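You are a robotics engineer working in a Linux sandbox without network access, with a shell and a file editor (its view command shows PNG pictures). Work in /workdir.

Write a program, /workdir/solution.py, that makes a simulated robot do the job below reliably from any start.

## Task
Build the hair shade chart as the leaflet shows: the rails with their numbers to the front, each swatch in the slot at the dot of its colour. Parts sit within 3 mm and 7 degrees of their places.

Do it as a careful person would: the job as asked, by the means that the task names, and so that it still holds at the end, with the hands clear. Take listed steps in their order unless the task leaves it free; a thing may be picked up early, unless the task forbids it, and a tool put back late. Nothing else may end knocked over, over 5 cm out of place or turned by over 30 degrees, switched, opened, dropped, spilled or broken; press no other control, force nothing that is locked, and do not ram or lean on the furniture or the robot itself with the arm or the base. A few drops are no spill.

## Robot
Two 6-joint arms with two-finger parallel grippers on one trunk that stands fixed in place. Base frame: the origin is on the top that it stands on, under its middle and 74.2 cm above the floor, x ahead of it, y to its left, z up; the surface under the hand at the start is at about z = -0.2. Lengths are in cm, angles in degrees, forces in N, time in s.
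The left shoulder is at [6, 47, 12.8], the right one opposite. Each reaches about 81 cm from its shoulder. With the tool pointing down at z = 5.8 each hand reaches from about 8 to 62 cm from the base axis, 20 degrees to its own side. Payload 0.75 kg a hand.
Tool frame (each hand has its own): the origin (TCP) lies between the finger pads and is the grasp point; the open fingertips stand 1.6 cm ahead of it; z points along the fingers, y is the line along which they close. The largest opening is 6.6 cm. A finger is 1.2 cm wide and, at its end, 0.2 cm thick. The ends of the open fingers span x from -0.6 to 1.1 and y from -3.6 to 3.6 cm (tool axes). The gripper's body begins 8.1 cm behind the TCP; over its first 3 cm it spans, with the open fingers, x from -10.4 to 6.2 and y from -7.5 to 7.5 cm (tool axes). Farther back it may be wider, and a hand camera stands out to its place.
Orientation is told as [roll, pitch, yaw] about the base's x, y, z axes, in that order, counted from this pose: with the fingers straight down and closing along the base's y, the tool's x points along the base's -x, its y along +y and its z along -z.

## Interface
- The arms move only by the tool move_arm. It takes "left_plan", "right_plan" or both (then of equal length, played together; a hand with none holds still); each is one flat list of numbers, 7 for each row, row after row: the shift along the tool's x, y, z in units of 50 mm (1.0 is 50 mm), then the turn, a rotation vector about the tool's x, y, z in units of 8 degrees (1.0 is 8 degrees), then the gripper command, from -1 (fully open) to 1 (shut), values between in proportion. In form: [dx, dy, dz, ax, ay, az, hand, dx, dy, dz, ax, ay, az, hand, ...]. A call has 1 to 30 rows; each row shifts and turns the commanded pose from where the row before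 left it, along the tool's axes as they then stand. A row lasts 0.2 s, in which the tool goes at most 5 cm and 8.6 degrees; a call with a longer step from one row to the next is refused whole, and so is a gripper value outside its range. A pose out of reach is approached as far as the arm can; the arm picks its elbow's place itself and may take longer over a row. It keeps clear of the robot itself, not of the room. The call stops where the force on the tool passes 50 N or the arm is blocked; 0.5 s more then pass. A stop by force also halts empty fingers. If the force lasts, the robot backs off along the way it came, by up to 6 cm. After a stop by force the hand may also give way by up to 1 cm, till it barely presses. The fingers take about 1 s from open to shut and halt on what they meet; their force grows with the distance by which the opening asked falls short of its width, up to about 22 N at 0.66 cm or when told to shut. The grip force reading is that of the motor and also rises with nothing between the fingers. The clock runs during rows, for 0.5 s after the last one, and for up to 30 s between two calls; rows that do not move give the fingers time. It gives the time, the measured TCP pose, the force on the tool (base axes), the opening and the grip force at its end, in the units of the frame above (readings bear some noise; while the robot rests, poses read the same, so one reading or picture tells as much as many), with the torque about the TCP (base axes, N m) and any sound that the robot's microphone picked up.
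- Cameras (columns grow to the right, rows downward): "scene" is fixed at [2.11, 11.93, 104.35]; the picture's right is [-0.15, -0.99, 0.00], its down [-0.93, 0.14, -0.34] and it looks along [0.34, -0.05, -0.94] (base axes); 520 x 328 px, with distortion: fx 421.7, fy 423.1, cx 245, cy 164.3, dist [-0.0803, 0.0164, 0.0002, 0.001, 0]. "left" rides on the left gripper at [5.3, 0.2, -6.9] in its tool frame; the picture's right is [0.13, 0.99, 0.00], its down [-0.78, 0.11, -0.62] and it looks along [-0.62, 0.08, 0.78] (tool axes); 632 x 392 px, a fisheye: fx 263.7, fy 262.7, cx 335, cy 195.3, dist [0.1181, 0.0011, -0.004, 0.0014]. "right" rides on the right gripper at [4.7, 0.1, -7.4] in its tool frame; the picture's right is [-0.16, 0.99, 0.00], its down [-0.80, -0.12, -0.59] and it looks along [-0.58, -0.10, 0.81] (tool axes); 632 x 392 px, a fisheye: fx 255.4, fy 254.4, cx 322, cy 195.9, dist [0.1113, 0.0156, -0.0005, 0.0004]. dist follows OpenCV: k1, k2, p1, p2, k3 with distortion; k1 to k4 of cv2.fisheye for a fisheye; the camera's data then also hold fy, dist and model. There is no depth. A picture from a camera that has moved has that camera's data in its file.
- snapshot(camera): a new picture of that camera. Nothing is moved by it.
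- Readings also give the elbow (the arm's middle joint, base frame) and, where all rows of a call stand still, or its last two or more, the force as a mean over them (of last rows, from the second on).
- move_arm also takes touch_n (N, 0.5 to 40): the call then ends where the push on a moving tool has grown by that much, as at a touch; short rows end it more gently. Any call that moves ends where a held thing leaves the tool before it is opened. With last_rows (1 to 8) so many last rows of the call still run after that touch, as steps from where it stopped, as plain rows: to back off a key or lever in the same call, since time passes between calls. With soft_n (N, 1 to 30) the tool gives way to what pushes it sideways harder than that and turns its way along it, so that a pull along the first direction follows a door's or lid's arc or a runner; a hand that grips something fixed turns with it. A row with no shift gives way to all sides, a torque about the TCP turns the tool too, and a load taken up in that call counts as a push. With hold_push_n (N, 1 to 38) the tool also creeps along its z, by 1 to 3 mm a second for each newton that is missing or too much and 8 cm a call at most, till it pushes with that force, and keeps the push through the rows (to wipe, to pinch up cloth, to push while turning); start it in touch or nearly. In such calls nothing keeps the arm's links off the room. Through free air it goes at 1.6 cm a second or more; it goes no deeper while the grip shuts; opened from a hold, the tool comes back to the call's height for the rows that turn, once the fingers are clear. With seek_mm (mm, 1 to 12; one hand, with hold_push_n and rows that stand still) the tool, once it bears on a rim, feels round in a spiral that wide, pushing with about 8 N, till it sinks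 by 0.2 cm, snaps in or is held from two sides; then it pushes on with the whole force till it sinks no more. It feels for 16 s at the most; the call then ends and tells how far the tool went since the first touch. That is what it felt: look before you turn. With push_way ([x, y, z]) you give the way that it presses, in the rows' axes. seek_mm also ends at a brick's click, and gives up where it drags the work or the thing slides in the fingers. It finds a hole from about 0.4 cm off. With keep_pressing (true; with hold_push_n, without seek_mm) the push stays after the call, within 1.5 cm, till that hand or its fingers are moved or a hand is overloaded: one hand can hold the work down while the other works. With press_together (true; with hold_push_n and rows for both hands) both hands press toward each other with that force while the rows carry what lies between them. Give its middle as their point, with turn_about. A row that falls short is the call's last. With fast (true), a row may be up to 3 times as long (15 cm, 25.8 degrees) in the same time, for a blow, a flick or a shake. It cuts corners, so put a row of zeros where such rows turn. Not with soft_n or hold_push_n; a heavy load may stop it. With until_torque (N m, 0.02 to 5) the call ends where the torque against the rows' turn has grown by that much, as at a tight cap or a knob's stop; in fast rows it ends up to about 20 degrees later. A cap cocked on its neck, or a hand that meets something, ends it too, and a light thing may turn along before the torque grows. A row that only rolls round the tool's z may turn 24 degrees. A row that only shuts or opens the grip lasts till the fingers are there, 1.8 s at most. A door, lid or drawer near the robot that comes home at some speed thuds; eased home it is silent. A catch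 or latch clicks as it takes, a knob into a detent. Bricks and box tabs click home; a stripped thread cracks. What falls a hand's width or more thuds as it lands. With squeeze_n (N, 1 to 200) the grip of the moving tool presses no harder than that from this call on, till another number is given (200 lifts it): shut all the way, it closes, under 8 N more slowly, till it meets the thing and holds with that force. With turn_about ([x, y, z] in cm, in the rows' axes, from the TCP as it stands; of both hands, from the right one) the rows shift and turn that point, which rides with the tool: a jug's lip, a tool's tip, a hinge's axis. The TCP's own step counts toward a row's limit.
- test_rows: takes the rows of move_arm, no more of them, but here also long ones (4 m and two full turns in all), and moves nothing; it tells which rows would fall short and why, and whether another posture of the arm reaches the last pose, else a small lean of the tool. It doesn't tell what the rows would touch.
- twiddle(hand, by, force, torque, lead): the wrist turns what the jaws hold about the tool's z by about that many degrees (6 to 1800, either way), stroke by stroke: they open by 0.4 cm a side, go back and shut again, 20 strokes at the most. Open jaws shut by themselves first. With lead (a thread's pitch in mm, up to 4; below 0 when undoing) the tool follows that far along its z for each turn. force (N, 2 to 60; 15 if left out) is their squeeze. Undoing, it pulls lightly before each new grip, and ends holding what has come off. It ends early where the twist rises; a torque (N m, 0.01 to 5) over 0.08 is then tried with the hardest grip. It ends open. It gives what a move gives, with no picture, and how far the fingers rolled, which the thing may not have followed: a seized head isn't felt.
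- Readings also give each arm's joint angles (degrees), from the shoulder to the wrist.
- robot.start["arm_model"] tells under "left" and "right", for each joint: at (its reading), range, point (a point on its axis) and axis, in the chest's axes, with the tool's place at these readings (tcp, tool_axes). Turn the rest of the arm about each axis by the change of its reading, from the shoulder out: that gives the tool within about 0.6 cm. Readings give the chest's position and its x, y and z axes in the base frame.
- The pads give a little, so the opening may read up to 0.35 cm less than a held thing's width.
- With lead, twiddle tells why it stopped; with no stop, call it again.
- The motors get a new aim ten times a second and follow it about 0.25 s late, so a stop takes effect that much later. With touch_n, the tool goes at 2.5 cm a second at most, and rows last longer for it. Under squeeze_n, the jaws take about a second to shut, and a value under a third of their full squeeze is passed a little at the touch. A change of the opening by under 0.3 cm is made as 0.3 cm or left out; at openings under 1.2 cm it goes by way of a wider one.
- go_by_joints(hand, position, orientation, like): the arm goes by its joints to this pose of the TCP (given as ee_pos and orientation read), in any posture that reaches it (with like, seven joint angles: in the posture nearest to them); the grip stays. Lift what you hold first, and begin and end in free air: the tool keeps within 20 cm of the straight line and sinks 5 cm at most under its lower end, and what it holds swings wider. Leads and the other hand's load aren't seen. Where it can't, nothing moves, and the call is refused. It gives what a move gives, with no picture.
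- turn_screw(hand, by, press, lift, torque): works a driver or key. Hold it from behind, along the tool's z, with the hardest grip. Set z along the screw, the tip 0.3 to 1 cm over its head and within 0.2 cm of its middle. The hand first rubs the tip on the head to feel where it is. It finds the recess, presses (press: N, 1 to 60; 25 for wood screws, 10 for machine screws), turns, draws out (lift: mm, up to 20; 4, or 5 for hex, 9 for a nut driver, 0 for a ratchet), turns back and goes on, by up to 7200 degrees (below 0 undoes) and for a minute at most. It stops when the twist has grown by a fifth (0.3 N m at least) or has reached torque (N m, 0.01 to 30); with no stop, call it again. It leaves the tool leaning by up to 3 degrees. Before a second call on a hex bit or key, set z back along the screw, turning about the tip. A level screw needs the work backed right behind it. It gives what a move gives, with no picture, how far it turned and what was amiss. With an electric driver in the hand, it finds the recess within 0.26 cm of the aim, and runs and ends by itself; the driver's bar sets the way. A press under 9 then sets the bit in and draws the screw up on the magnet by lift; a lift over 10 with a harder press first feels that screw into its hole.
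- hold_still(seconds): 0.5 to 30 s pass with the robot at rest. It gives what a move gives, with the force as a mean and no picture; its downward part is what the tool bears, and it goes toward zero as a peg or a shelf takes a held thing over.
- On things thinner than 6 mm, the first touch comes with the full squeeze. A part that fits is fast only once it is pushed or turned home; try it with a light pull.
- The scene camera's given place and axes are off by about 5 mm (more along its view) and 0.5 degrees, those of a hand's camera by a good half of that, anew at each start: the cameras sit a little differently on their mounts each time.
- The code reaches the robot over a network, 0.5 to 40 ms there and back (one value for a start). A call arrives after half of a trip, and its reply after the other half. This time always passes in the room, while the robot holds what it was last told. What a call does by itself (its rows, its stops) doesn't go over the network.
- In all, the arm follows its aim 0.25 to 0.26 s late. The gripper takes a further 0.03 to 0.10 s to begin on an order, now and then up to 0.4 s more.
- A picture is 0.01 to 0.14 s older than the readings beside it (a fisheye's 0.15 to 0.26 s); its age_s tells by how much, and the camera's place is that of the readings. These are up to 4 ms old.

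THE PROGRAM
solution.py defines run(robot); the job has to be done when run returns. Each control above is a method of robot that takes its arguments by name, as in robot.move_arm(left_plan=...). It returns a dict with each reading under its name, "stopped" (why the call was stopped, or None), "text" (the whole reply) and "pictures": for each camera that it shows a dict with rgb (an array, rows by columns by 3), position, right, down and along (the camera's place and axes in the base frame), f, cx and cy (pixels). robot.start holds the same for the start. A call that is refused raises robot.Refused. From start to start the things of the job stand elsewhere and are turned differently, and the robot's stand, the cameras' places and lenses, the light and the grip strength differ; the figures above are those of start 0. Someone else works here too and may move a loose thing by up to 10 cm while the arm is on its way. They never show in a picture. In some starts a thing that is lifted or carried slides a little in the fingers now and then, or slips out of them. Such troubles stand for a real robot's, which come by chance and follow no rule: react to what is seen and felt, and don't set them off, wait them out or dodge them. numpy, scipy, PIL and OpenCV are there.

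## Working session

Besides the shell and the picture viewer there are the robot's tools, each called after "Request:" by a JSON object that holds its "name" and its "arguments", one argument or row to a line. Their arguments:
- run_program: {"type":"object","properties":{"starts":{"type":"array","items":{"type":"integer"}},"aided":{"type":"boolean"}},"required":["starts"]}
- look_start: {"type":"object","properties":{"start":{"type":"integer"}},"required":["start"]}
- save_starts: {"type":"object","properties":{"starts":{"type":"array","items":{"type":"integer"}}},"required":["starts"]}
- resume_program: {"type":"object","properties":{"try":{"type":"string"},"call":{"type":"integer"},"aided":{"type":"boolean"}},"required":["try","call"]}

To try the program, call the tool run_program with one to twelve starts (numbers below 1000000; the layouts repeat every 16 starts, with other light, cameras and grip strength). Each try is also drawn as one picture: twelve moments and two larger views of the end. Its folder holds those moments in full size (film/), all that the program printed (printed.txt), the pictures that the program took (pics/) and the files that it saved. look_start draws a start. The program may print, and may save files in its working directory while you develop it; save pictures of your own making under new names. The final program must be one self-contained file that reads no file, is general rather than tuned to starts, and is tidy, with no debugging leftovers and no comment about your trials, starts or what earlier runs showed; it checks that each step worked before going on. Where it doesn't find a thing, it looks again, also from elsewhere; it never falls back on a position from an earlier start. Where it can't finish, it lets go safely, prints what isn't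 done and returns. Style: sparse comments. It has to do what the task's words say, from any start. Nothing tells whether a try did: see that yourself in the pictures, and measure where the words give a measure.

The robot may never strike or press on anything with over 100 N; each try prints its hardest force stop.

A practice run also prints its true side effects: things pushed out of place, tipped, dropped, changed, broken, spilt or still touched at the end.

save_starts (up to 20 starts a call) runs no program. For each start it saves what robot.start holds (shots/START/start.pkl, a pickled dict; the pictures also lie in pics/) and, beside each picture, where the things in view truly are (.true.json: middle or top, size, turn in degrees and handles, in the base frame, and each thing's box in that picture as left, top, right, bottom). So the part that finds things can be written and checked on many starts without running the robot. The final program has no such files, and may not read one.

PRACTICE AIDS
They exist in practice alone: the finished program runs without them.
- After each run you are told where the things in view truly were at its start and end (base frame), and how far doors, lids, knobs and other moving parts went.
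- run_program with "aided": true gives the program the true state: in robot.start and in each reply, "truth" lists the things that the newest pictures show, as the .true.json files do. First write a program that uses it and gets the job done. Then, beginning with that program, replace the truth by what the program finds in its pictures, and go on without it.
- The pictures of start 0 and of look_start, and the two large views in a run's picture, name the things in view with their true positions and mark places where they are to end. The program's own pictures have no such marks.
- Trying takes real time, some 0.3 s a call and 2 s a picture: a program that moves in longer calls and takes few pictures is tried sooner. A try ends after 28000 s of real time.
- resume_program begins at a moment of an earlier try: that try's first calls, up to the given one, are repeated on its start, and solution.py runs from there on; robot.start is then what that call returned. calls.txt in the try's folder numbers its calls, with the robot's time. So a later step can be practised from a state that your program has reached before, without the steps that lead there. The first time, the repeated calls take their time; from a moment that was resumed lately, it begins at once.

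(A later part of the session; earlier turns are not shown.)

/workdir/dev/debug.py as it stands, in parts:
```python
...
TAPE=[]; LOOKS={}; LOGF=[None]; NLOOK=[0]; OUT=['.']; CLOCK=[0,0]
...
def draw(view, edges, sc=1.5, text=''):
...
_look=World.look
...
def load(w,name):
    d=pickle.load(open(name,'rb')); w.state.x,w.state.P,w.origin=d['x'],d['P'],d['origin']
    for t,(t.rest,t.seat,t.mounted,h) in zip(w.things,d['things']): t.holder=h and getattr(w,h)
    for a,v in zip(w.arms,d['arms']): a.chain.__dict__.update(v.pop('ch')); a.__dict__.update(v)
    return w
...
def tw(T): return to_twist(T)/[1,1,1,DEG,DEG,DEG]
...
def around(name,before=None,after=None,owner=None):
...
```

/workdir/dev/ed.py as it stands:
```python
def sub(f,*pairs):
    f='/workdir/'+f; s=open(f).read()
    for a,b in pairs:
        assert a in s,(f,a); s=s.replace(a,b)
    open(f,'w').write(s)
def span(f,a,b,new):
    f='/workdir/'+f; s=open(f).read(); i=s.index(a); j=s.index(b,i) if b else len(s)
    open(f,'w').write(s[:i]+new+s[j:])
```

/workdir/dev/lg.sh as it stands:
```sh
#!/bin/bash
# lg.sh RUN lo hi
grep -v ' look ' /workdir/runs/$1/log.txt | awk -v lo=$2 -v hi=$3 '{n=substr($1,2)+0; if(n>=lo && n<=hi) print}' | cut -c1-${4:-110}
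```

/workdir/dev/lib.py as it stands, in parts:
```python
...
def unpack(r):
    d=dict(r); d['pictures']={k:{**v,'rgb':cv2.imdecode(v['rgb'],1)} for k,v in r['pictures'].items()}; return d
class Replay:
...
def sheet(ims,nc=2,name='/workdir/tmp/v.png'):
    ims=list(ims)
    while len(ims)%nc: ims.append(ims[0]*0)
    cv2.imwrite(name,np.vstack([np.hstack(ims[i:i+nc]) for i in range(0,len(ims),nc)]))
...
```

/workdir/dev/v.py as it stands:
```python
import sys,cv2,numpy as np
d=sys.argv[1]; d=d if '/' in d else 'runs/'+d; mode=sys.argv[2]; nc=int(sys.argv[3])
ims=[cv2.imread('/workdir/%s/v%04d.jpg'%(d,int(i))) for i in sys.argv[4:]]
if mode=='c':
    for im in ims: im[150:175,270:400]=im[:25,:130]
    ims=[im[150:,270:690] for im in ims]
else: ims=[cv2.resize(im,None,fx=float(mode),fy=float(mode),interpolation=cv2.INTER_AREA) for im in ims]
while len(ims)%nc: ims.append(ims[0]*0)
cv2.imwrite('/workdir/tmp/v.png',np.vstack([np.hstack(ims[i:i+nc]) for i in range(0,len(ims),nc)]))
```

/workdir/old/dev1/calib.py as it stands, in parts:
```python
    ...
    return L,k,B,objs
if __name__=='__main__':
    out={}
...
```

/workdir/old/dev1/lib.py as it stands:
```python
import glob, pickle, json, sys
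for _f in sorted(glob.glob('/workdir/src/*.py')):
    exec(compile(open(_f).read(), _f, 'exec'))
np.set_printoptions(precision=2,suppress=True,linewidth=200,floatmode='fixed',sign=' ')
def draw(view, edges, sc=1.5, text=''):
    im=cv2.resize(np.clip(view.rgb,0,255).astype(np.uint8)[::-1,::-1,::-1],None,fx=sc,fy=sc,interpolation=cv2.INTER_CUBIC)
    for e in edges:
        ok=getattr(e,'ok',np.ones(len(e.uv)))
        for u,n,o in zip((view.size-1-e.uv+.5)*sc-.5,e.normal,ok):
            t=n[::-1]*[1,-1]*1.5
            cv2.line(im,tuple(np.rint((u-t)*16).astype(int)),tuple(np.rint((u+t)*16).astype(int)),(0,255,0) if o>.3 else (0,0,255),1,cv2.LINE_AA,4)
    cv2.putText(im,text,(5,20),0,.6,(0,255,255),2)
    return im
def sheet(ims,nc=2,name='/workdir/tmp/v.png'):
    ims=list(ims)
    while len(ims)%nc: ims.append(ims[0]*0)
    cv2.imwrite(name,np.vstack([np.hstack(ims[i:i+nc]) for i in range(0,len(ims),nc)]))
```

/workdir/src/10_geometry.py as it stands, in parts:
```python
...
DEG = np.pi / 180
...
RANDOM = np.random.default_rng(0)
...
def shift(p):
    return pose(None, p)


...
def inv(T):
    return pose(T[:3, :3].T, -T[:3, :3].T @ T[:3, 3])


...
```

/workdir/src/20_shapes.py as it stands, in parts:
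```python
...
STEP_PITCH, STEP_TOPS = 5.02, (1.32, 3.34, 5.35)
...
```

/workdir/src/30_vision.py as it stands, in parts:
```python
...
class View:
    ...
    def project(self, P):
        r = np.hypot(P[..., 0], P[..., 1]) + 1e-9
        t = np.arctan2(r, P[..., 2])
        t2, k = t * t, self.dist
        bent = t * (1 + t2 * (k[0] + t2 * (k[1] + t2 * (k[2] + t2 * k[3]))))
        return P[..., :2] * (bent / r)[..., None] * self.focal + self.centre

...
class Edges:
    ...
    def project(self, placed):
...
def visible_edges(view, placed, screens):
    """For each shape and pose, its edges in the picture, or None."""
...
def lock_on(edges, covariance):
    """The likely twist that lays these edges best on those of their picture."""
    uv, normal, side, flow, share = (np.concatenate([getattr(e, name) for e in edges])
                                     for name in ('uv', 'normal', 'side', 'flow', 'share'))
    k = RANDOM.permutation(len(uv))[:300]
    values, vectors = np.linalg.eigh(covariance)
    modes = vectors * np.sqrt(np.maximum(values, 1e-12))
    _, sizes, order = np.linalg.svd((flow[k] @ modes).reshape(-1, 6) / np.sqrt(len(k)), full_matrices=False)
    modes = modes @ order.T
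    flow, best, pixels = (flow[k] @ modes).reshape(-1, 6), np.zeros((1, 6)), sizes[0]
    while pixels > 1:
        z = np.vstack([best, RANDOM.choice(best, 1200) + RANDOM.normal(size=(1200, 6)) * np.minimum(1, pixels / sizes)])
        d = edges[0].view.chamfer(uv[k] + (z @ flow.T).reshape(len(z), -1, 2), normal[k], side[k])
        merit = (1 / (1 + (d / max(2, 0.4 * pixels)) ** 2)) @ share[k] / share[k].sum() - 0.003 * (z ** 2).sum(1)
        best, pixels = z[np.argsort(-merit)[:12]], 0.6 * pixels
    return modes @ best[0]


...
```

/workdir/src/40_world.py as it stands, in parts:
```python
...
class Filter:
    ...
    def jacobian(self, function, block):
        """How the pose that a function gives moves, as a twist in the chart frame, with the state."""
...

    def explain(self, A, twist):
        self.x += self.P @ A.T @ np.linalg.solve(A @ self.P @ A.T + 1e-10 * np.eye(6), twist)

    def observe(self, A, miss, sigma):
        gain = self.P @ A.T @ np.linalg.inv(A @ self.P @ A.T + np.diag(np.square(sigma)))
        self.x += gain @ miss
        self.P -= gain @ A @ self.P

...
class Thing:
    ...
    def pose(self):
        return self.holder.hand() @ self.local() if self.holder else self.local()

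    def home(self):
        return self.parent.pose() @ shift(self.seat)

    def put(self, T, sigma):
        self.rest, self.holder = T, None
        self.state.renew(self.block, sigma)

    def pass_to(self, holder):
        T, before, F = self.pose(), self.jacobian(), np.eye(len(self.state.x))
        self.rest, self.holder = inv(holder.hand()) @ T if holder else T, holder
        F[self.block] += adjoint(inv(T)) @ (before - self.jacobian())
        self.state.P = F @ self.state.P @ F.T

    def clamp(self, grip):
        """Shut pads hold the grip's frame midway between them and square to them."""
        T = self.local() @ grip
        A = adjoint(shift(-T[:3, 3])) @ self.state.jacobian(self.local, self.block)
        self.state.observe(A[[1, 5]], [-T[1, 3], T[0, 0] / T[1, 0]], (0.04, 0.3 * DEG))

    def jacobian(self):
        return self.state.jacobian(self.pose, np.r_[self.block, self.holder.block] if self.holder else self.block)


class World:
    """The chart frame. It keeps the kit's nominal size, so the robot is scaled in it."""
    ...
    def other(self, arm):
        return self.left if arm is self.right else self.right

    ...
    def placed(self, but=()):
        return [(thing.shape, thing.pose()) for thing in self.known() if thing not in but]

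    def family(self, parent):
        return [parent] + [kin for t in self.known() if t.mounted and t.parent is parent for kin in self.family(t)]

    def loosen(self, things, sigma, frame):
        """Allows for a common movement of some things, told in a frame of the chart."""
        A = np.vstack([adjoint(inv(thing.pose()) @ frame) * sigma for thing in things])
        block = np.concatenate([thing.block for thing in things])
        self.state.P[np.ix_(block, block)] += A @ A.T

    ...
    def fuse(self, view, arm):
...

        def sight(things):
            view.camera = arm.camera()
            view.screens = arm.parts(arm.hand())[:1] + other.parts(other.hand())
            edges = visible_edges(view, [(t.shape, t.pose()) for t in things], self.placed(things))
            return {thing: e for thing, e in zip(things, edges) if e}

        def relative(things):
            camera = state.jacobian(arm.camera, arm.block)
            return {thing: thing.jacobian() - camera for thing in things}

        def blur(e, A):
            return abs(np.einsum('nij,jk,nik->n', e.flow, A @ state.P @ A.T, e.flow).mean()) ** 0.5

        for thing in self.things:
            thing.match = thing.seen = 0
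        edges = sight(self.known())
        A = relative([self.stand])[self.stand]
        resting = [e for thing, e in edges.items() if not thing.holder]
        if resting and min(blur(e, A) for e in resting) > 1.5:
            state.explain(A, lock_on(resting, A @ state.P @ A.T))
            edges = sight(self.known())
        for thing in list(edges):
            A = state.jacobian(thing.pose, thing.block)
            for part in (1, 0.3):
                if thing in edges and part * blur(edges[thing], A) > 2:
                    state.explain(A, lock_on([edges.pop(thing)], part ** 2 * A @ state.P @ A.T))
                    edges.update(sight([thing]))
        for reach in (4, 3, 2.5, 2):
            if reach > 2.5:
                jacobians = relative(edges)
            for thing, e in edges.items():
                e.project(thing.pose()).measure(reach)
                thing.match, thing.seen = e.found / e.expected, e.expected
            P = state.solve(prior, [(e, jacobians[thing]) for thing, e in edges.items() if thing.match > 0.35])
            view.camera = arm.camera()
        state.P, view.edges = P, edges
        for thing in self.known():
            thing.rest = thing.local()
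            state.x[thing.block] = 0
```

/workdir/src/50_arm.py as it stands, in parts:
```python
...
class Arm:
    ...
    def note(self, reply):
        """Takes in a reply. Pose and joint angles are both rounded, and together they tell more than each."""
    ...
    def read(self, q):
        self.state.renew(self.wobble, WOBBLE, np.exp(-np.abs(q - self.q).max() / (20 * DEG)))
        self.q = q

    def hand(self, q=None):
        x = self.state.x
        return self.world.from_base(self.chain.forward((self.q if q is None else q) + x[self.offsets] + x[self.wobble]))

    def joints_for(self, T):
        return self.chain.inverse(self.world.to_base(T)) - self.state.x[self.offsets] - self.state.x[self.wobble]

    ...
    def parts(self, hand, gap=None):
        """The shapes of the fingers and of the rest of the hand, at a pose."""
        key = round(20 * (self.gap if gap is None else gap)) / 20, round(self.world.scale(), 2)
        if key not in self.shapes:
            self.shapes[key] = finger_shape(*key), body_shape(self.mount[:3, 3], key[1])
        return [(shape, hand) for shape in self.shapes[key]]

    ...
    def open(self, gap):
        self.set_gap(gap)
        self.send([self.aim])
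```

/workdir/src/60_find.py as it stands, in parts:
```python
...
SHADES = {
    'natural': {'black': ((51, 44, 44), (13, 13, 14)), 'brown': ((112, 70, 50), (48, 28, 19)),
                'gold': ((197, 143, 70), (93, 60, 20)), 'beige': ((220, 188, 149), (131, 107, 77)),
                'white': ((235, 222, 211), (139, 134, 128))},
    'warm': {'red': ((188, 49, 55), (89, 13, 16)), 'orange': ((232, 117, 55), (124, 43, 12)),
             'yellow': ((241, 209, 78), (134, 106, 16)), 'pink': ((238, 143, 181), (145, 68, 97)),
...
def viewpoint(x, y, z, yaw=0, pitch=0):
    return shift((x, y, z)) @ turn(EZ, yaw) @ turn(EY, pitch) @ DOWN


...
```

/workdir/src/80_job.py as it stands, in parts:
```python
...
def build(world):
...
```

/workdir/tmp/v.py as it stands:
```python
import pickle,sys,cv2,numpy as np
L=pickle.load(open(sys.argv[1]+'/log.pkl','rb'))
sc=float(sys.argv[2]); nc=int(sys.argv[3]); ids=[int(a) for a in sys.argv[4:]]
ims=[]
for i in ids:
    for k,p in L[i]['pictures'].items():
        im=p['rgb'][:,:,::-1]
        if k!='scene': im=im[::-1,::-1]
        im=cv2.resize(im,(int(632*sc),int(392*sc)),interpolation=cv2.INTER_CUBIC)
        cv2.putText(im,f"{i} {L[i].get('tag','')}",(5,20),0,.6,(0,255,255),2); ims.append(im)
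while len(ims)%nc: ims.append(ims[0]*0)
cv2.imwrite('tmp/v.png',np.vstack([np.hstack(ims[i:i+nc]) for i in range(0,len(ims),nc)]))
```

```bash
cd /workdir && grep -H placed runs/016_start*/log.txt | awk '$3<0.72' | cut -c1-40; bash dev/lg.sh 016_start7 443 480 110; python3 dev/v.py 016_start0 c 3 245 440 456; cp tmp/v.png tmp/v1.png;  python3 dev/v.py 016_start7 c 3 449 475 478; python3 -c "
import cv2,numpy as np; cv2.imwrite('tmp/v.png',np.vstack([cv2.imread('tmp/v1.png'),cv2.imread('tmp/v.png')]))"
```

```text
runs/016_start1/log.txt:[421] placed 0.4
runs/016_start7/log.txt:[478] placed 0.6
[443] watch 1.06 0.64 [-0.02  0.01  0.22 -0.08  0.32  0.24]
[444]   air  [ 0.12  0.33  1.36] [1.5, 0.3, 1.9]
[445] watch 1.06 0.70 [-0.01  0.01  0.21 -0.34  0.22  0.32]
[446]   air  [ 0.26  0.50  0.65] [-0.6, 1.1, 1.2]
[447]   push [ 0.27  0.18 -0.18] [-3.0, -4.5, 8.0] [-0.01, 0.01, -0.02]
[448]   push [ 0.46  0.60  0.01] [-4.5, -5.5, 12.9] [-0.09, 0.11, -0.05]
[449] watch 1.06 0.77 [-0.02  0.01  0.21 -0.39  0.52  0.36]
[449] OUT
[450]   air  [ 0.48  0.20  1.08] [1.7, 2.4, -0.7]
[451] watch 1.06 0.64 [-0.02 -0.01  0.23 -0.12  0.49  0.42]
[452]   air  [ 0.26  0.47  0.71] [-2.5, -2.4, -0.6]
[453]   push [-0.01  0.07 -0.13] [-4.5, -5.8, 9.3] [-0.08, 0.03, -0.02]
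[454]   push [ 0.24  0.47  0.02] [-2.0, -3.4, 11.5] [-0.08, -0.01, 0.0]
[455] watch 1.06 0.78 [-0.02  0.00  0.22 -0.35  0.48  0.41]
[455] OUT
[456]   air  [ 0.27  0.28  1.24] [2.2, 2.5, -0.4]
[457] watch 1.06 0.64 [-0.02  0.02  0.19 -0.69  0.68  0.54]
[458]   air  [ 0.34  0.33  0.66] [0.5, 0.9, 1.5]
[459]   push [ 0.08  0.25 -0.00] [-4.6, -7.0, 10.4] [-0.25, 0.08, -0.03]
[460]   push [ 0.33  0.68  0.03] [-2.7, -4.2, 11.9] [-0.17, 0.06, 0.03]
[461] watch 1.06 0.79 [-0.02  0.01  0.21 -0.70  0.57  0.55]
[461] OUT
[462]   air  [ 0.28  0.39  1.19] [0.9, 2.3, -1.1]
[463] watch 1.06 0.61 [-0.01  0.01  0.21 -0.53  0.35  0.60]
[464]   air  [ 0.18  0.11  0.44] [-1.4, -0.3, -0.5]
[465]   air  [ 0.45  0.60  0.73] [-1.4, -1.3, 0.3]
[466]   air  [ 0.35  0.42  0.31] [-0.8, -0.4, 0.5]
[467]   push [-0.06 -0.02 -0.10] [-6.2, -6.3, 11.9] [-0.24, 0.1, 0.03]
[468]   push [ 0.16  0.33  0.04] [-3.1, -4.1, 11.0] [-0.15, 0.01, 0.0]
[469] watch 1.06 0.77 [-0.02  0.01  0.22 -0.40  0.39  0.62]
[469] OUT
[470]   air  [ 0.35  0.33  1.33] [2.1, 2.4, 0.3]
[471] watch 1.06 0.71 [-0.02 -0.01  0.23 -0.50  0.38  0.67]
[472]   air  [ 0.35  0.34  0.77] [1.0, 0.5, 1.2]
[473]   push [ 0.23 -0.10 -0.54] [-1.2, -3.3, 4.2] [-0.03, -0.07, 0.1]
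[474]   push [ 0.14 -0.16 -1.16] [-1.0, -0.2, 0.3] [-0.01, -0.02, 0.0]
[475] watch 1.06 0.72 [-0.02  0.01  0.21 -0.78  0.41  0.65]
[475] IN
[477]   go [-0.22 -0.14 -0.16] [0.6, 0.1, -1.6]
[478] placed 0.69 [-0.53  0.07 -0.23 -0.37 -0.95 -3.90] stand [ 0.02  0.13 -0.03]
[479] real 1771 cpu 37
```

View /workdir/tmp/v.png

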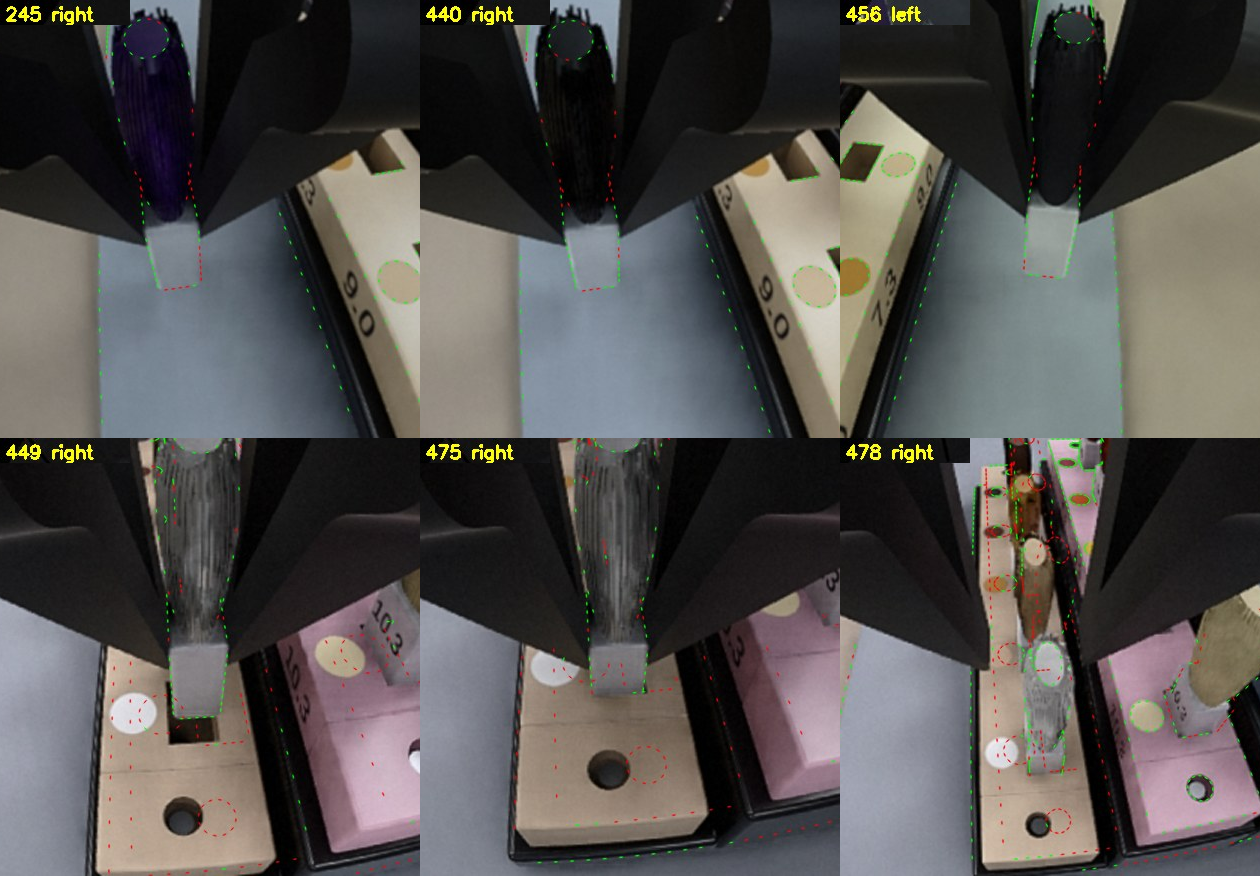

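```bash
cd /workdir && export OMP_NUM_THREADS=1 && cat > dev/t14.py <<'E'
# t14.py RUN lo hi: stand and rails over the looks
exec(open('/workdir/dev/lib.py').read())
run=sys.argv[1]; lo,hi=map(int,sys.argv[2:4]); L=pickle.load(open('/workdir/runs/%s/looks.pkl'%run,'rb'))
for n,l in L.items():
    if lo<=n<=hi:
        T=l['things']; S=T['stand'][0]
        print(n,l['arm'][0],'%.3f'%l['scale'],'b %.2f/%d'%T['bench'][2:],'st',tw(S)[[0,1,5]],'%.2f/%d'%T['stand'][2:],*['%s %.2f/%d'%(tw(inv(S@shift(((i-1)*STEP_PITCH,0,STEP_TOPS[i]+.07)))@T[k+' rail'][0])[[0,1,2,5]],*T[k+' rail'][2:]) for i,k in enumerate(list(SHADES)[:2])])
E
python3 dev/t14.py 016_start7 300 450
```

```text
301 r 1.073 b 0.70/129 st [-0.07  0.07 -0.21] 0.83/8 [-0.02 -0.02  0.01 -0.00] 0.89/76 [-0.07 -0.00 -0.01  0.61] 0.65/10
303 r 1.074 b 0.75/150 st [-0.08  0.07 -0.21] 0.67/16 [-0.02 -0.02  0.01 -0.00] 0.88/87 [-0.06 -0.00 -0.01  0.53] 0.72/22
305 r 1.074 b 0.50/28 st [-0.07  0.09 -0.21] 0.15/8 [-0.02 -0.02  0.01 -0.00] 0.87/100 [-0.05 -0.04 -0.01  0.60] 0.77/65
309 r 1.074 b 0.52/28 st [-0.38  0.08 -0.59] 0.12/7 [-0.02 -0.02  0.01 -0.00] 0.18/80 [-0.08 -0.04 -0.01  0.52] 0.24/70
312 r 1.074 b 0.67/57 st [-0.15  0.10 -0.10] 0.22/10 [-0.02 -0.02  0.01 -0.00] 0.62/107 [-0.22 -0.04 -0.01  0.57] 0.27/115
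314 r 1.074 b 0.81/167 st [-0.12  0.13 -0.13] 0.55/48 [-0.02 -0.02  0.01  0.00] 0.92/27 [-0.06 -0.04 -0.01  0.53] 0.91/95
319 r 1.074 b 0.74/89 st [-0.12  0.13 -0.13] 0.59/9 [-0.02 -0.02  0.01  0.00] 0.00/0 [-0.05 -0.05 -0.01  0.53] 0.94/21
321 r 1.074 b 0.79/116 st [-0.11  0.14 -0.13] 0.41/10 [-0.02 -0.02  0.01  0.00] 0.00/0 [-0.05 -0.05 -0.01  0.51] 0.93/21
323 r 1.074 b 0.55/38 st [-0.10  0.13 -0.13] 0.06/11 [-0.02 -0.02  0.01  0.01] 0.91/108 [-0.05 -0.03 -0.01  0.65] 0.87/80
327 r 1.074 b 0.57/35 st [-0.04  0.13 -0.23] 0.22/23 [-0.02 -0.02  0.01  0.01] 0.88/91 [-0.01  0.00 -0.01  0.45] 0.89/85
329 r 1.074 b 0.55/34 st [-0.04  0.12 -0.20] 0.15/12 [-0.02 -0.02  0.01  0.01] 0.90/109 [ 0.01 -0.00 -0.01  0.36] 0.86/76
336 r 1.074 b 0.63/38 st [-0.03  0.15 -0.05] 0.46/21 [-0.02 -0.02  0.01  0.00] 0.89/92 [ 0.05 -0.01 -0.01  0.07] 0.91/84
338 r 1.074 b 0.55/38 st [-0.03  0.14 -0.06] 0.12/11 [-0.02 -0.02  0.01  0.00] 0.91/110 [ 0.05 -0.01 -0.01  0.09] 0.91/69
342 r 1.074 b 0.39/34 st [-0.23 -0.03 -1.43] 0.24/40 [-0.02 -0.02  0.01  0.01] 0.06/75 [ 0.05 -0.00 -0.01  0.05] 0.32/89
345 r 1.074 b 0.53/65 st [-0.24 -0.02 -1.29] 0.36/23 [-0.02 -0.02  0.01  0.01] 0.30/114 [ 0.08 -0.01 -0.01  0.26] 0.55/153
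347 r 1.074 b 0.85/192 st [-0.16  0.02 -1.22] 0.23/50 [-0.02 -0.02  0.01  0.01] 0.00/0 [ 0.06 -0.03 -0.01  0.27] 0.86/3
352 r 1.074 b 0.81/96 st [-0.16  0.02 -1.22] 0.24/8 [-0.02 -0.02  0.01  0.01] 0.00/0 [ 0.06 -0.03 -0.01  0.27] 0.00/0
354 r 1.074 b 0.89/141 st [-0.16  0.02 -1.16] 0.22/34 [-0.02 -0.02  0.01  0.01] 0.00/0 [ 0.06 -0.02 -0.01  0.24] 0.00/0
357 r 1.073 b 0.61/23 st [-0.16  0.06 -1.09] 0.50/18 [-0.01 -0.02  0.01  0.00] 0.89/60 [ 0.03 -0.04 -0.01  0.32] 0.78/57
362 r 1.073 b 0.63/33 st [-0.09  0.10 -0.31] 0.99/11 [ 0.01  0.01  0.01  0.01] 0.93/51 [ 0.03 -0.05 -0.01  0.31] 0.72/50
364 r 1.073 b 0.58/24 st [-0.09  0.10 -0.30] 0.93/22 [ 0.01  0.01  0.01  0.04] 0.95/58 [ 0.03 -0.05 -0.01  0.29] 0.80/57
369 r 1.073 b 0.61/32 st [-0.10  0.08 -0.24] 0.89/11 [ 0.02 -0.05  0.01  0.00] 0.77/55 [ 0.02 -0.06 -0.01  0.28] 0.61/54
372 r 1.073 b 0.74/50 st [-0.06  0.09 -0.20] 0.79/31 [ 0.01 -0.07  0.01  0.09] 0.83/63 [ 0.02 -0.07 -0.01  0.27] 0.80/67
375 r 1.073 b 0.88/214 st [-0.09  0.11 -0.39] 0.75/37 [ 0.02 -0.09  0.01  0.15] 0.88/102 [ 0.02 -0.07 -0.01  0.26] 0.87/64
380 r 1.073 b 0.82/102 st [-0.09  0.11 -0.38] 0.73/10 [ 0.02 -0.09  0.01  0.18] 0.88/80 [ 0.02 -0.07 -0.01  0.25] 0.80/10
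382 r 1.073 b 0.86/122 st [-0.09  0.11 -0.38] 0.77/14 [ 0.02 -0.09  0.01  0.17] 0.84/90 [ 0.02 -0.07 -0.01  0.25] 0.81/17
385 r 1.073 b 0.54/27 st [-0.09  0.12 -0.37] 0.78/15 [ 0.02 -0.09  0.01  0.16] 0.95/55 [ 0.02 -0.07 -0.01  0.24] 0.74/52
389 r 1.073 b 0.54/33 st [-0.04  0.25 -0.14] 0.89/10 [ 0.02 -0.14  0.01  0.19] 0.80/56 [ 0.02 -0.07 -0.01  0.24] 0.37/46
392 r 1.073 b 0.72/45 st [-0.06  0.20 -0.31] 0.66/29 [ 0.02 -0.08  0.01  0.26] 0.89/89 [ 0.01 -0.07 -0.01  0.22] 0.72/59
394 r 1.073 b 0.85/171 st [-0.05  0.17 -0.09] 0.61/84 [ 0.01 -0.06  0.01  0.12] 0.97/6 [ 0.01 -0.07 -0.01  0.20] 0.00/0
399 r 1.073 b 0.86/100 st [-0.04  0.17 -0.11] 0.40/25 [ 0.01 -0.07  0.01  0.13] 0.00/0 [ 0.00 -0.07 -0.01  0.19] 0.00/0
401 r 1.073 b 0.91/125 st [-0.05  0.17 -0.07] 0.42/53 [ 0.01 -0.06  0.01  0.11] 0.00/0 [ 0.00 -0.07 -0.01  0.19] 0.00/0
403 r 1.073 b 0.60/33 st [-0.05  0.16 -0.08] 0.81/16 [ 0.01 -0.06  0.01  0.11] 0.95/55 [-0.01 -0.07 -0.01  0.15] 0.69/47
407 r 1.073 b 0.59/29 st [-0.07  0.10 -0.29] 0.74/12 [ 0.03 -0.00  0.01  0.17] 0.74/62 [-0.01 -0.07 -0.01  0.13] 0.66/52
410 r 1.073 b 0.73/46 st [-0.05  0.12 -0.20] 0.66/29 [ 0.00 -0.00  0.01  0.14] 0.90/105 [-0.01 -0.08 -0.01  0.09] 0.77/70
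412 r 1.073 b 0.86/193 st [-0.05  0.13 -0.22] 0.80/39 [ 0.00 -0.00  0.01  0.10] 0.79/127 [-0.02 -0.08 -0.01  0.08] 0.90/61
417 r 1.073 b 0.82/81 st [-0.05  0.13 -0.22] 0.68/16 [ 0.01 -0.00  0.01  0.07] 0.85/86 [-0.02 -0.08 -0.01  0.08] 0.68/13
419 r 1.073 b 0.87/119 st [-0.05  0.13 -0.20] 0.89/11 [ 0.01 -0.00  0.01  0.06] 0.76/70 [-0.02 -0.08 -0.01  0.08] 0.86/18
421 r 1.073 b 0.53/30 st [-0.05  0.13 -0.21] 0.85/15 [ 0.01  0.00  0.01  0.06] 0.83/70 [-0.02 -0.08 -0.01  0.07] 0.62/56
425 r 1.073 b 0.67/30 st [-0.05  0.13 -0.27] 0.89/12 [ 0.09 -0.01  0.01  0.12] 0.89/64 [-0.02 -0.08 -0.01  0.06] 0.75/60
427 r 1.073 b 0.51/31 st [-0.06  0.12 -0.24] 0.85/14 [ 0.09 -0.00  0.01  0.16] 0.88/70 [-0.02 -0.08 -0.01  0.06] 0.59/56
431 r 1.073 b 0.62/28 st [-0.25  0.02 -1.25] 0.11/11 [ 0.09  0.04  0.01  0.13] 0.38/72 [-0.02 -0.08 -0.01  0.06] 0.18/62
434 r 1.073 b 0.67/46 st [-0.24  0.07 -1.00] 0.34/34 [ 0.09 -0.00  0.01  0.14] 0.55/124 [-0.02 -0.08 -0.01  0.05] 0.52/98
436 r 1.073 b 0.88/206 st [-0.24  0.07 -1.00] 0.00/0 [ 0.09 -0.00  0.01  0.14] 0.00/0 [-0.02 -0.08 -0.01  0.05] 0.00/0
441 r 1.073 b 0.75/80 st [-0.24  0.07 -1.00] 0.00/0 [ 0.09 -0.00  0.01  0.14] 0.00/0 [-0.02 -0.08 -0.01  0.05] 0.00/0
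443 r 1.073 b 0.87/109 st [-0.24  0.07 -1.00] 0.00/0 [ 0.09 -0.00  0.01  0.14] 0.00/0 [-0.02 -0.08 -0.01  0.05] 0.00/0
445 r 1.073 b 0.64/30 st [-0.23  0.07 -0.95] 0.12/33 [ 0.08 -0.01  0.01  0.12] 0.39/83 [-0.02 -0.08 -0.01  0.04] 0.37/65
449 r 1.073 b 0.63/30 st [ 0.06  0.00 -1.76] 0.07/37 [ 0.08 -0.01  0.01  0.13] 0.16/80 [-0.02 -0.08 -0.01  0.04] 0.28/87
```

```bash
cd /workdir && export OMP_NUM_THREADS=1 && ls runs/016_start0 | grep -v -E '^v0|^w[0-9]' | tr '\n' ' '; cat > dev/t15.py <<'E'
# match of resting things by how much of them is seen
exec(open('/workdir/dev/lib.py').read())
S={}
for d in sorted(glob.glob('/workdir/runs/%s'%sys.argv[1])):
    for n,l in pickle.load(open(d+'/looks.pkl','rb')).items():
        for k,(T,h,m,s) in l['things'].items():
            if s>0 and not h: S.setdefault((k.split()[-1],bool(T[2,3]>1)),[]).append((s,m))
for k,v in S.items():
    v=np.array(v); print(k,*['%d+:n%d %s'%(lo,len(z),np.percentile(z,[0,1,10,50])) for lo,hi in ((12,25),(25,45),(45,999)) for z in [v[(v[:,0]>lo)&(v[:,0]<=hi),1]] if len(z)])
E
python3 dev/t15.py '016_start[014568]'; python3 - <<'E'
exec(open('/workdir/dev/lib.py').read())
print(Replay('016_start0').start['arm_model']['right']['range'])
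for s in range(12):
    run='016_start%d'%s; w=load(World(Replay(run)),'/workdir/runs/%s/w31.pkl'%run)
    print(s,*[(a.joints_for(viewpoint(-13,22*a.side,14,-52*a.side,-25))/DEG).round().astype(int) for a in w.arms], (w.right.zero/DEG).round().astype(int) if s==0 else '')
E
```

```text
calls.txt film film.png go.pkl log.txt looks.pkl pics printed.txt solution.py tape.pkl ('bench', False) 12+:n34 [ 0.30  0.31  0.36  0.60] 25+:n144 [ 0.09  0.29  0.49  0.74] 45+:n648 [ 0.30  0.41  0.64  0.78]
('stand', False) 12+:n238 [ 0.00  0.00  0.04  0.48] 25+:n202 [ 0.04  0.07  0.18  0.52] 45+:n193 [ 0.16  0.18  0.34  0.76]
('rail', False) 12+:n1 [ 0.98  0.98  0.98  0.98] 25+:n6 [ 0.83  0.83  0.84  0.89] 45+:n177 [ 0.80  0.83  0.89  0.95]
('sign', False) 12+:n1 [ 0.75  0.75  0.75  0.75] 25+:n6 [ 0.73  0.73  0.74  0.82] 45+:n15 [ 0.68  0.69  0.76  0.87]
('swatch', False) 12+:n766 [ 0.09  0.34  0.66  0.85] 25+:n519 [ 0.32  0.44  0.67  0.85] 45+:n143 [ 0.49  0.54  0.65  0.82]
('sign', True) 12+:n98 [ 0.00  0.31  0.64  0.85] 25+:n86 [ 0.06  0.42  0.65  0.86] 45+:n49 [ 0.09  0.09  0.20  0.93]
('rail', True) 12+:n67 [ 0.38  0.41  0.63  0.84] 25+:n114 [ 0.16  0.39  0.60  0.81] 45+:n1261 [ 0.03  0.12  0.62  0.89]
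('swatch', True) 12+:n650 [ 0.04  0.13  0.45  0.74] 25+:n356 [ 0.12  0.26  0.60  0.79] 45+:n5 [ 0.80  0.80  0.82  0.85]
[[-175.0, 175.0], [-104.0, 70.0], [0.0, 0.0], [2.0, 178.0], [-175.0, 175.0], [-105.0, 126.0], [-175.0, 175.0]]
0 [-53 -35 135   3  53 -11] [ 64   5 106  -5  45  12] [  0  11 -11   0   0   0]
1 [-56 -30 135   4  49 -11] [ 63   4 109  -2  42   7] 
2 [-65 -18 127  12  47 -24] [ 53  -3 115   3  44 -14] 
3 [-82  -2 115  19  52 -60] [ 44 -13 126  11  48 -28] 
4 [-81  -6 119  23  46 -49] [ 50 -12 124   8  44 -13] 
5 [-43 -20 128  -9  46  15] [ 71  -4 115 -12  46  34] 
6 [-54 -16 126   2  46  -6] [ 69  -5 118 -11  42  24] 
7 [-75  -4 117  15  43 -39] [ 53 -17 128   2  43  -4] 
8 [-52 -16 126  -6  46   9] [ 78 -10 122 -19  47  39] 
9 [-44 -18 128 -16  46  26] [ 88  -4 116 -22  56  61] 
10 [-44 -21 130 -11  47  21] [ 85  -1 114 -27  51  52] 
11 [-49 -11 121  -5  46  17] [ 77 -11 120 -19  49  45] 
```

```bash
cd /workdir && export OMP_NUM_THREADS=1 && mkdir -p old/src_016 && cp src/*.py old/src_016/ && cat > tmp/rec_ops.py <<'E'
exec(open('/workdir/dev/lib.py').read())
class Strict(Replay):
    def __getattr__(s,n):
        def f(**k):
            s.i+=1; CLOCK[1]=s.i; assert s.tape[s.i][0]==n,(s.i,n); TAPE.append(s.tape[s.i]); return unpack(s.tape[s.i][2])
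        return f
OPS=[]
World.look=_look
around('look',lambda w,a:OPS.append(('look',a.name,CLOCK[1]+1,[t.mounted for t in w.things])),None,World)
around('note',lambda a,r:OPS.append(('note',a.name,CLOCK[1])),None,Arm)
around('loosen',lambda w,t,s,f:s[0]<.5 and OPS.append(('loosen',[x.name for x in t],s,f)),None,World)
around('put',lambda t,T,s:OPS.append(('put',t.name,None if t.mounted else T,s)),None,Thing)
around('pass_to',lambda t,a:OPS.append(('pass_to',t.name,a.name)),None,Thing)
around('clamp',lambda t,g:OPS.append(('clamp',t.name,g)),None,Thing)
around('survey',None,lambda *a:OPS.clear())
for s in sys.argv[1:]:
    run='016_start'+s; LOGF[0]=io.StringIO(); RANDOM=np.random.default_rng(0); rep=Strict(run)
    try: build(World(rep))
    except Exception as e: print(repr(e))
    print(run,rep.i,len(rep.tape)); pickle.dump(OPS,open('/workdir/runs/%s/ops.pkl'%run,'wb'))
E
(python3 tmp/rec_ops.py 0 1 4 5 & python3 tmp/rec_ops.py 6 7 8 9; wait)
```

```text
016_start6 429 430
016_start7 479 480
016_start8 441 442
Setback('it does not go in')
016_start9 190 191
016_start0 546 547
016_start1 507 508
Setback('it does not go in')
016_start4 250 251
016_start5 447 448
```

```bash
cd /workdir && export OMP_NUM_THREADS=1 && cat > dev/retrack.py <<'E'
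exec(open('/workdir/dev/lib.py').read())
def retrack(run,upto=9999,hook=None):
    rep=Replay(run); w=load(World(rep),'/workdir/runs/%s/w31.pkl'%run); N={t.name:t for t in w.things}; R=[]
    for op,a,*r in pickle.load(open('/workdir/runs/%s/ops.pkl'%run,'rb')):
        if op=='note': getattr(w,a).note(rep.tape[r[0]][2])
        elif op=='loosen': w.loosen([N[x] for x in a],*r)
        elif op=='put': N[a].put(N[a].home() if r[0] is None else r[0],r[1])
        elif op=='pass_to': N[a].pass_to(getattr(w,r[0]))
        elif op=='clamp': N[a].clamp(r[0])
        elif op=='look':
            for t,m in zip(w.things,r[1]): t.mounted=m
            rep.i=r[0]-1
            if r[0]>=upto: return w,getattr(w,a)
            v=_look(w,getattr(w,a)); fam=w.family(w.stand)
            if hook: hook(w,v,r[0])
            R.append((r[0],sum(t.match*t.seen for t in fam),sum(t.seen for t in fam),w.stand.match*w.stand.seen,w.stand.seen,*tw(w.stand.pose())[[0,1,5]]))
    R=np.array(R); m=(R[:,1]+6)/(R[:,2]+8)
    print(run,'%.3f stand %.3f'%(R[:,1].sum()/R[:,2].sum(),R[:,3].sum()/R[:,4].sum()),np.percentile(m,[0,5,25]),R[m<.6,0].astype(int),R[-1,5:],np.abs(np.diff(R[:,5:],axis=0)).max(0))
if __name__=='__main__' and sys.argv[0].endswith('retrack.py'):
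    for run in sys.argv[1:]: retrack(run)
E
(python3 dev/retrack.py 016_start{0,1,4,5} & python3 dev/retrack.py 016_start{6,7,8,9}; wait)
python3 - <<'E'
exec(open('dev/ed.py').read())
span('src/40_world.py',"    def explain(","    def observe(",'''    def explain(self, A, P, twist):
        """Moves the state so as to account for a twist, and returns the covariance that this leaves of P."""
        gain = P @ A.T @ np.linalg.inv(A @ P @ A.T + 1e-10 * np.eye(6))
        self.x += gain @ twist
        return P - gain @ A @ P

''')
span('src/40_world.py',"        def sight(things):","        for reach in (4, 3, 2.5, 2):",'''        def sight(things):
            view.camera = arm.camera()
            view.screens = arm.parts(arm.hand())[:1] + other.parts(other.hand())
            return dict(zip(things, visible_edges(view, [(t.shape, t.pose()) for t in things], self.placed(things))))

        for thing in self.things:
            thing.match = thing.seen = 0
        known, camera = self.known(), state.jacobian(arm.camera, arm.block)
        edges, jacobians, P = sight(known), {thing: thing.jacobian() - camera for thing in known}, state.P
        for group in [[t for t in known if not t.holder], self.family(self.stand)] + [[t] for t in known[2:]]:
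            A, left = jacobians[group[0]], P
            for part in (1, 0.3):
                shown = [edges[t].project(t.pose()) for t in group if edges[t]]
                twist = lock_on(shown, part ** 2 * A @ P @ A.T)
                left = state.explain(A, P, twist)
                if twist.any():
                    edges.update(sight(group))
            P = left
        edges = {thing: e for thing, e in edges.items() if e}
''')
sub('src/40_world.py',("""            if reach > 2.5:
                jacobians = relative(edges)
""",""))
sub('src/50_arm.py',("state.explain(A, lock_on(","state.explain(A, state.P, lock_on("))
sub('src/30_vision.py',('''    uv, normal, side, flow, share = (''','''    if not edges:
        return np.zeros(6)
    uv, normal, side, flow, share = ('''),("while pixels > 1:","while pixels > (1 if best.any() else 2.2):"))
E
time (python3 dev/retrack.py 016_start{0,1,4,5} & python3 dev/retrack.py 016_start{6,7,8,9}; wait)
```

```text
016_start6 0.805 stand 0.549 [ 0.42  0.56  0.74] [  59   64  124  161  216  218  244  250  345  425] [-0.00 -0.20 -0.09] [ 0.05  0.34  0.48]
016_start7 0.768 stand 0.542 [ 0.26  0.51  0.72] [  56  160  285  291  309  342  369  389  399  431  455  475  478] [-0.21 -0.23 -0.66] [ 0.35  0.41  0.78]
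016_start8 0.750 stand 0.563 [ 0.16  0.49  0.72] [ 220  319  322  324  339  342  391  400  418  437] [-0.02  0.09 -0.10] [ 0.24  0.26  1.33]
016_start9 0.903 stand 0.836 [ 0.75  0.75  0.83] [] [ 0.03  0.06 -0.16] [ 0.04  0.02  0.13]
016_start0 0.824 stand 0.555 [ 0.18  0.60  0.75] [ 308  331  408  426  473  475  483  502] [ 0.04  0.02 -0.06] [ 0.17  0.40  0.85]
016_start1 0.779 stand 0.505 [ 0.20  0.53  0.72] [ 188  225  244  278  351  360  429  445  459  469  503] [ 0.00  0.02 -0.18] [ 0.19  0.12  0.55]
016_start4 0.810 stand 0.527 [ 0.24  0.61  0.75] [  40  129  229  249] [ 0.28  0.04  0.69] [ 0.31  0.21  1.01]
016_start5 0.794 stand 0.519 [ 0.26  0.50  0.74] [ 206  242  244  329  332  347  407  425  435  437  443] [ 0.06 -0.07 -0.31] [ 0.21  0.24  1.28]
016_start6 0.826 stand 0.549 [ 0.45  0.62  0.76] [  59   64  124  161  216  218] [ 0.03  0.08 -0.08] [ 0.02  0.03  0.12]
016_start7 0.822 stand 0.575 [ 0.58  0.68  0.75] [  56  399  401] [-0.03  0.12 -0.11] [ 0.03  0.04  0.16]
016_start8 0.795 stand 0.578 [ 0.55  0.64  0.74] [ 391] [-0.06  0.09 -0.24] [ 0.04  0.03  0.21]
016_start9 0.903 stand 0.838 [ 0.75  0.75  0.83] [] [ 0.03  0.06 -0.16] [ 0.04  0.02  0.13]
016_start0 0.840 stand 0.559 [ 0.52  0.66  0.76] [ 308  473  475] [ 0.04  0.03 -0.04] [ 0.04  0.03  0.25]
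016_start1 0.811 stand 0.503 [ 0.49  0.61  0.73] [ 165  278  351  429  445  459  469] [ 0.01  0.02 -0.15] [ 0.05  0.05  0.22]
016_start4 0.845 stand 0.532 [ 0.43  0.66  0.76] [  40  129] [ 0.02  0.12 -0.32] [ 0.05  0.07  0.15]
016_start5 0.827 stand 0.526 [ 0.40  0.65  0.76] [ 206  242  244  435  437] [-0.00  0.04  0.09] [ 0.06  0.03  0.19]
real	1m3.607s
user	1m56.206s
sys	0m1.882s
```

```bash
cd /workdir && export OMP_NUM_THREADS=1 && cat > tmp/d7.py <<'E'
exec(open('/workdir/dev/retrack.py').read())
ims=[]
for run,ns in (('016_start6',(59,124)),('016_start5',(206,242))):
    retrack(run,max(ns)+1,lambda w,v,n:n in ns and ims.append(draw(v,v.edges.values(),1.1,str(n))))
sheet(ims)
E
python3 tmp/d7.py
```

```text
(no output)
```

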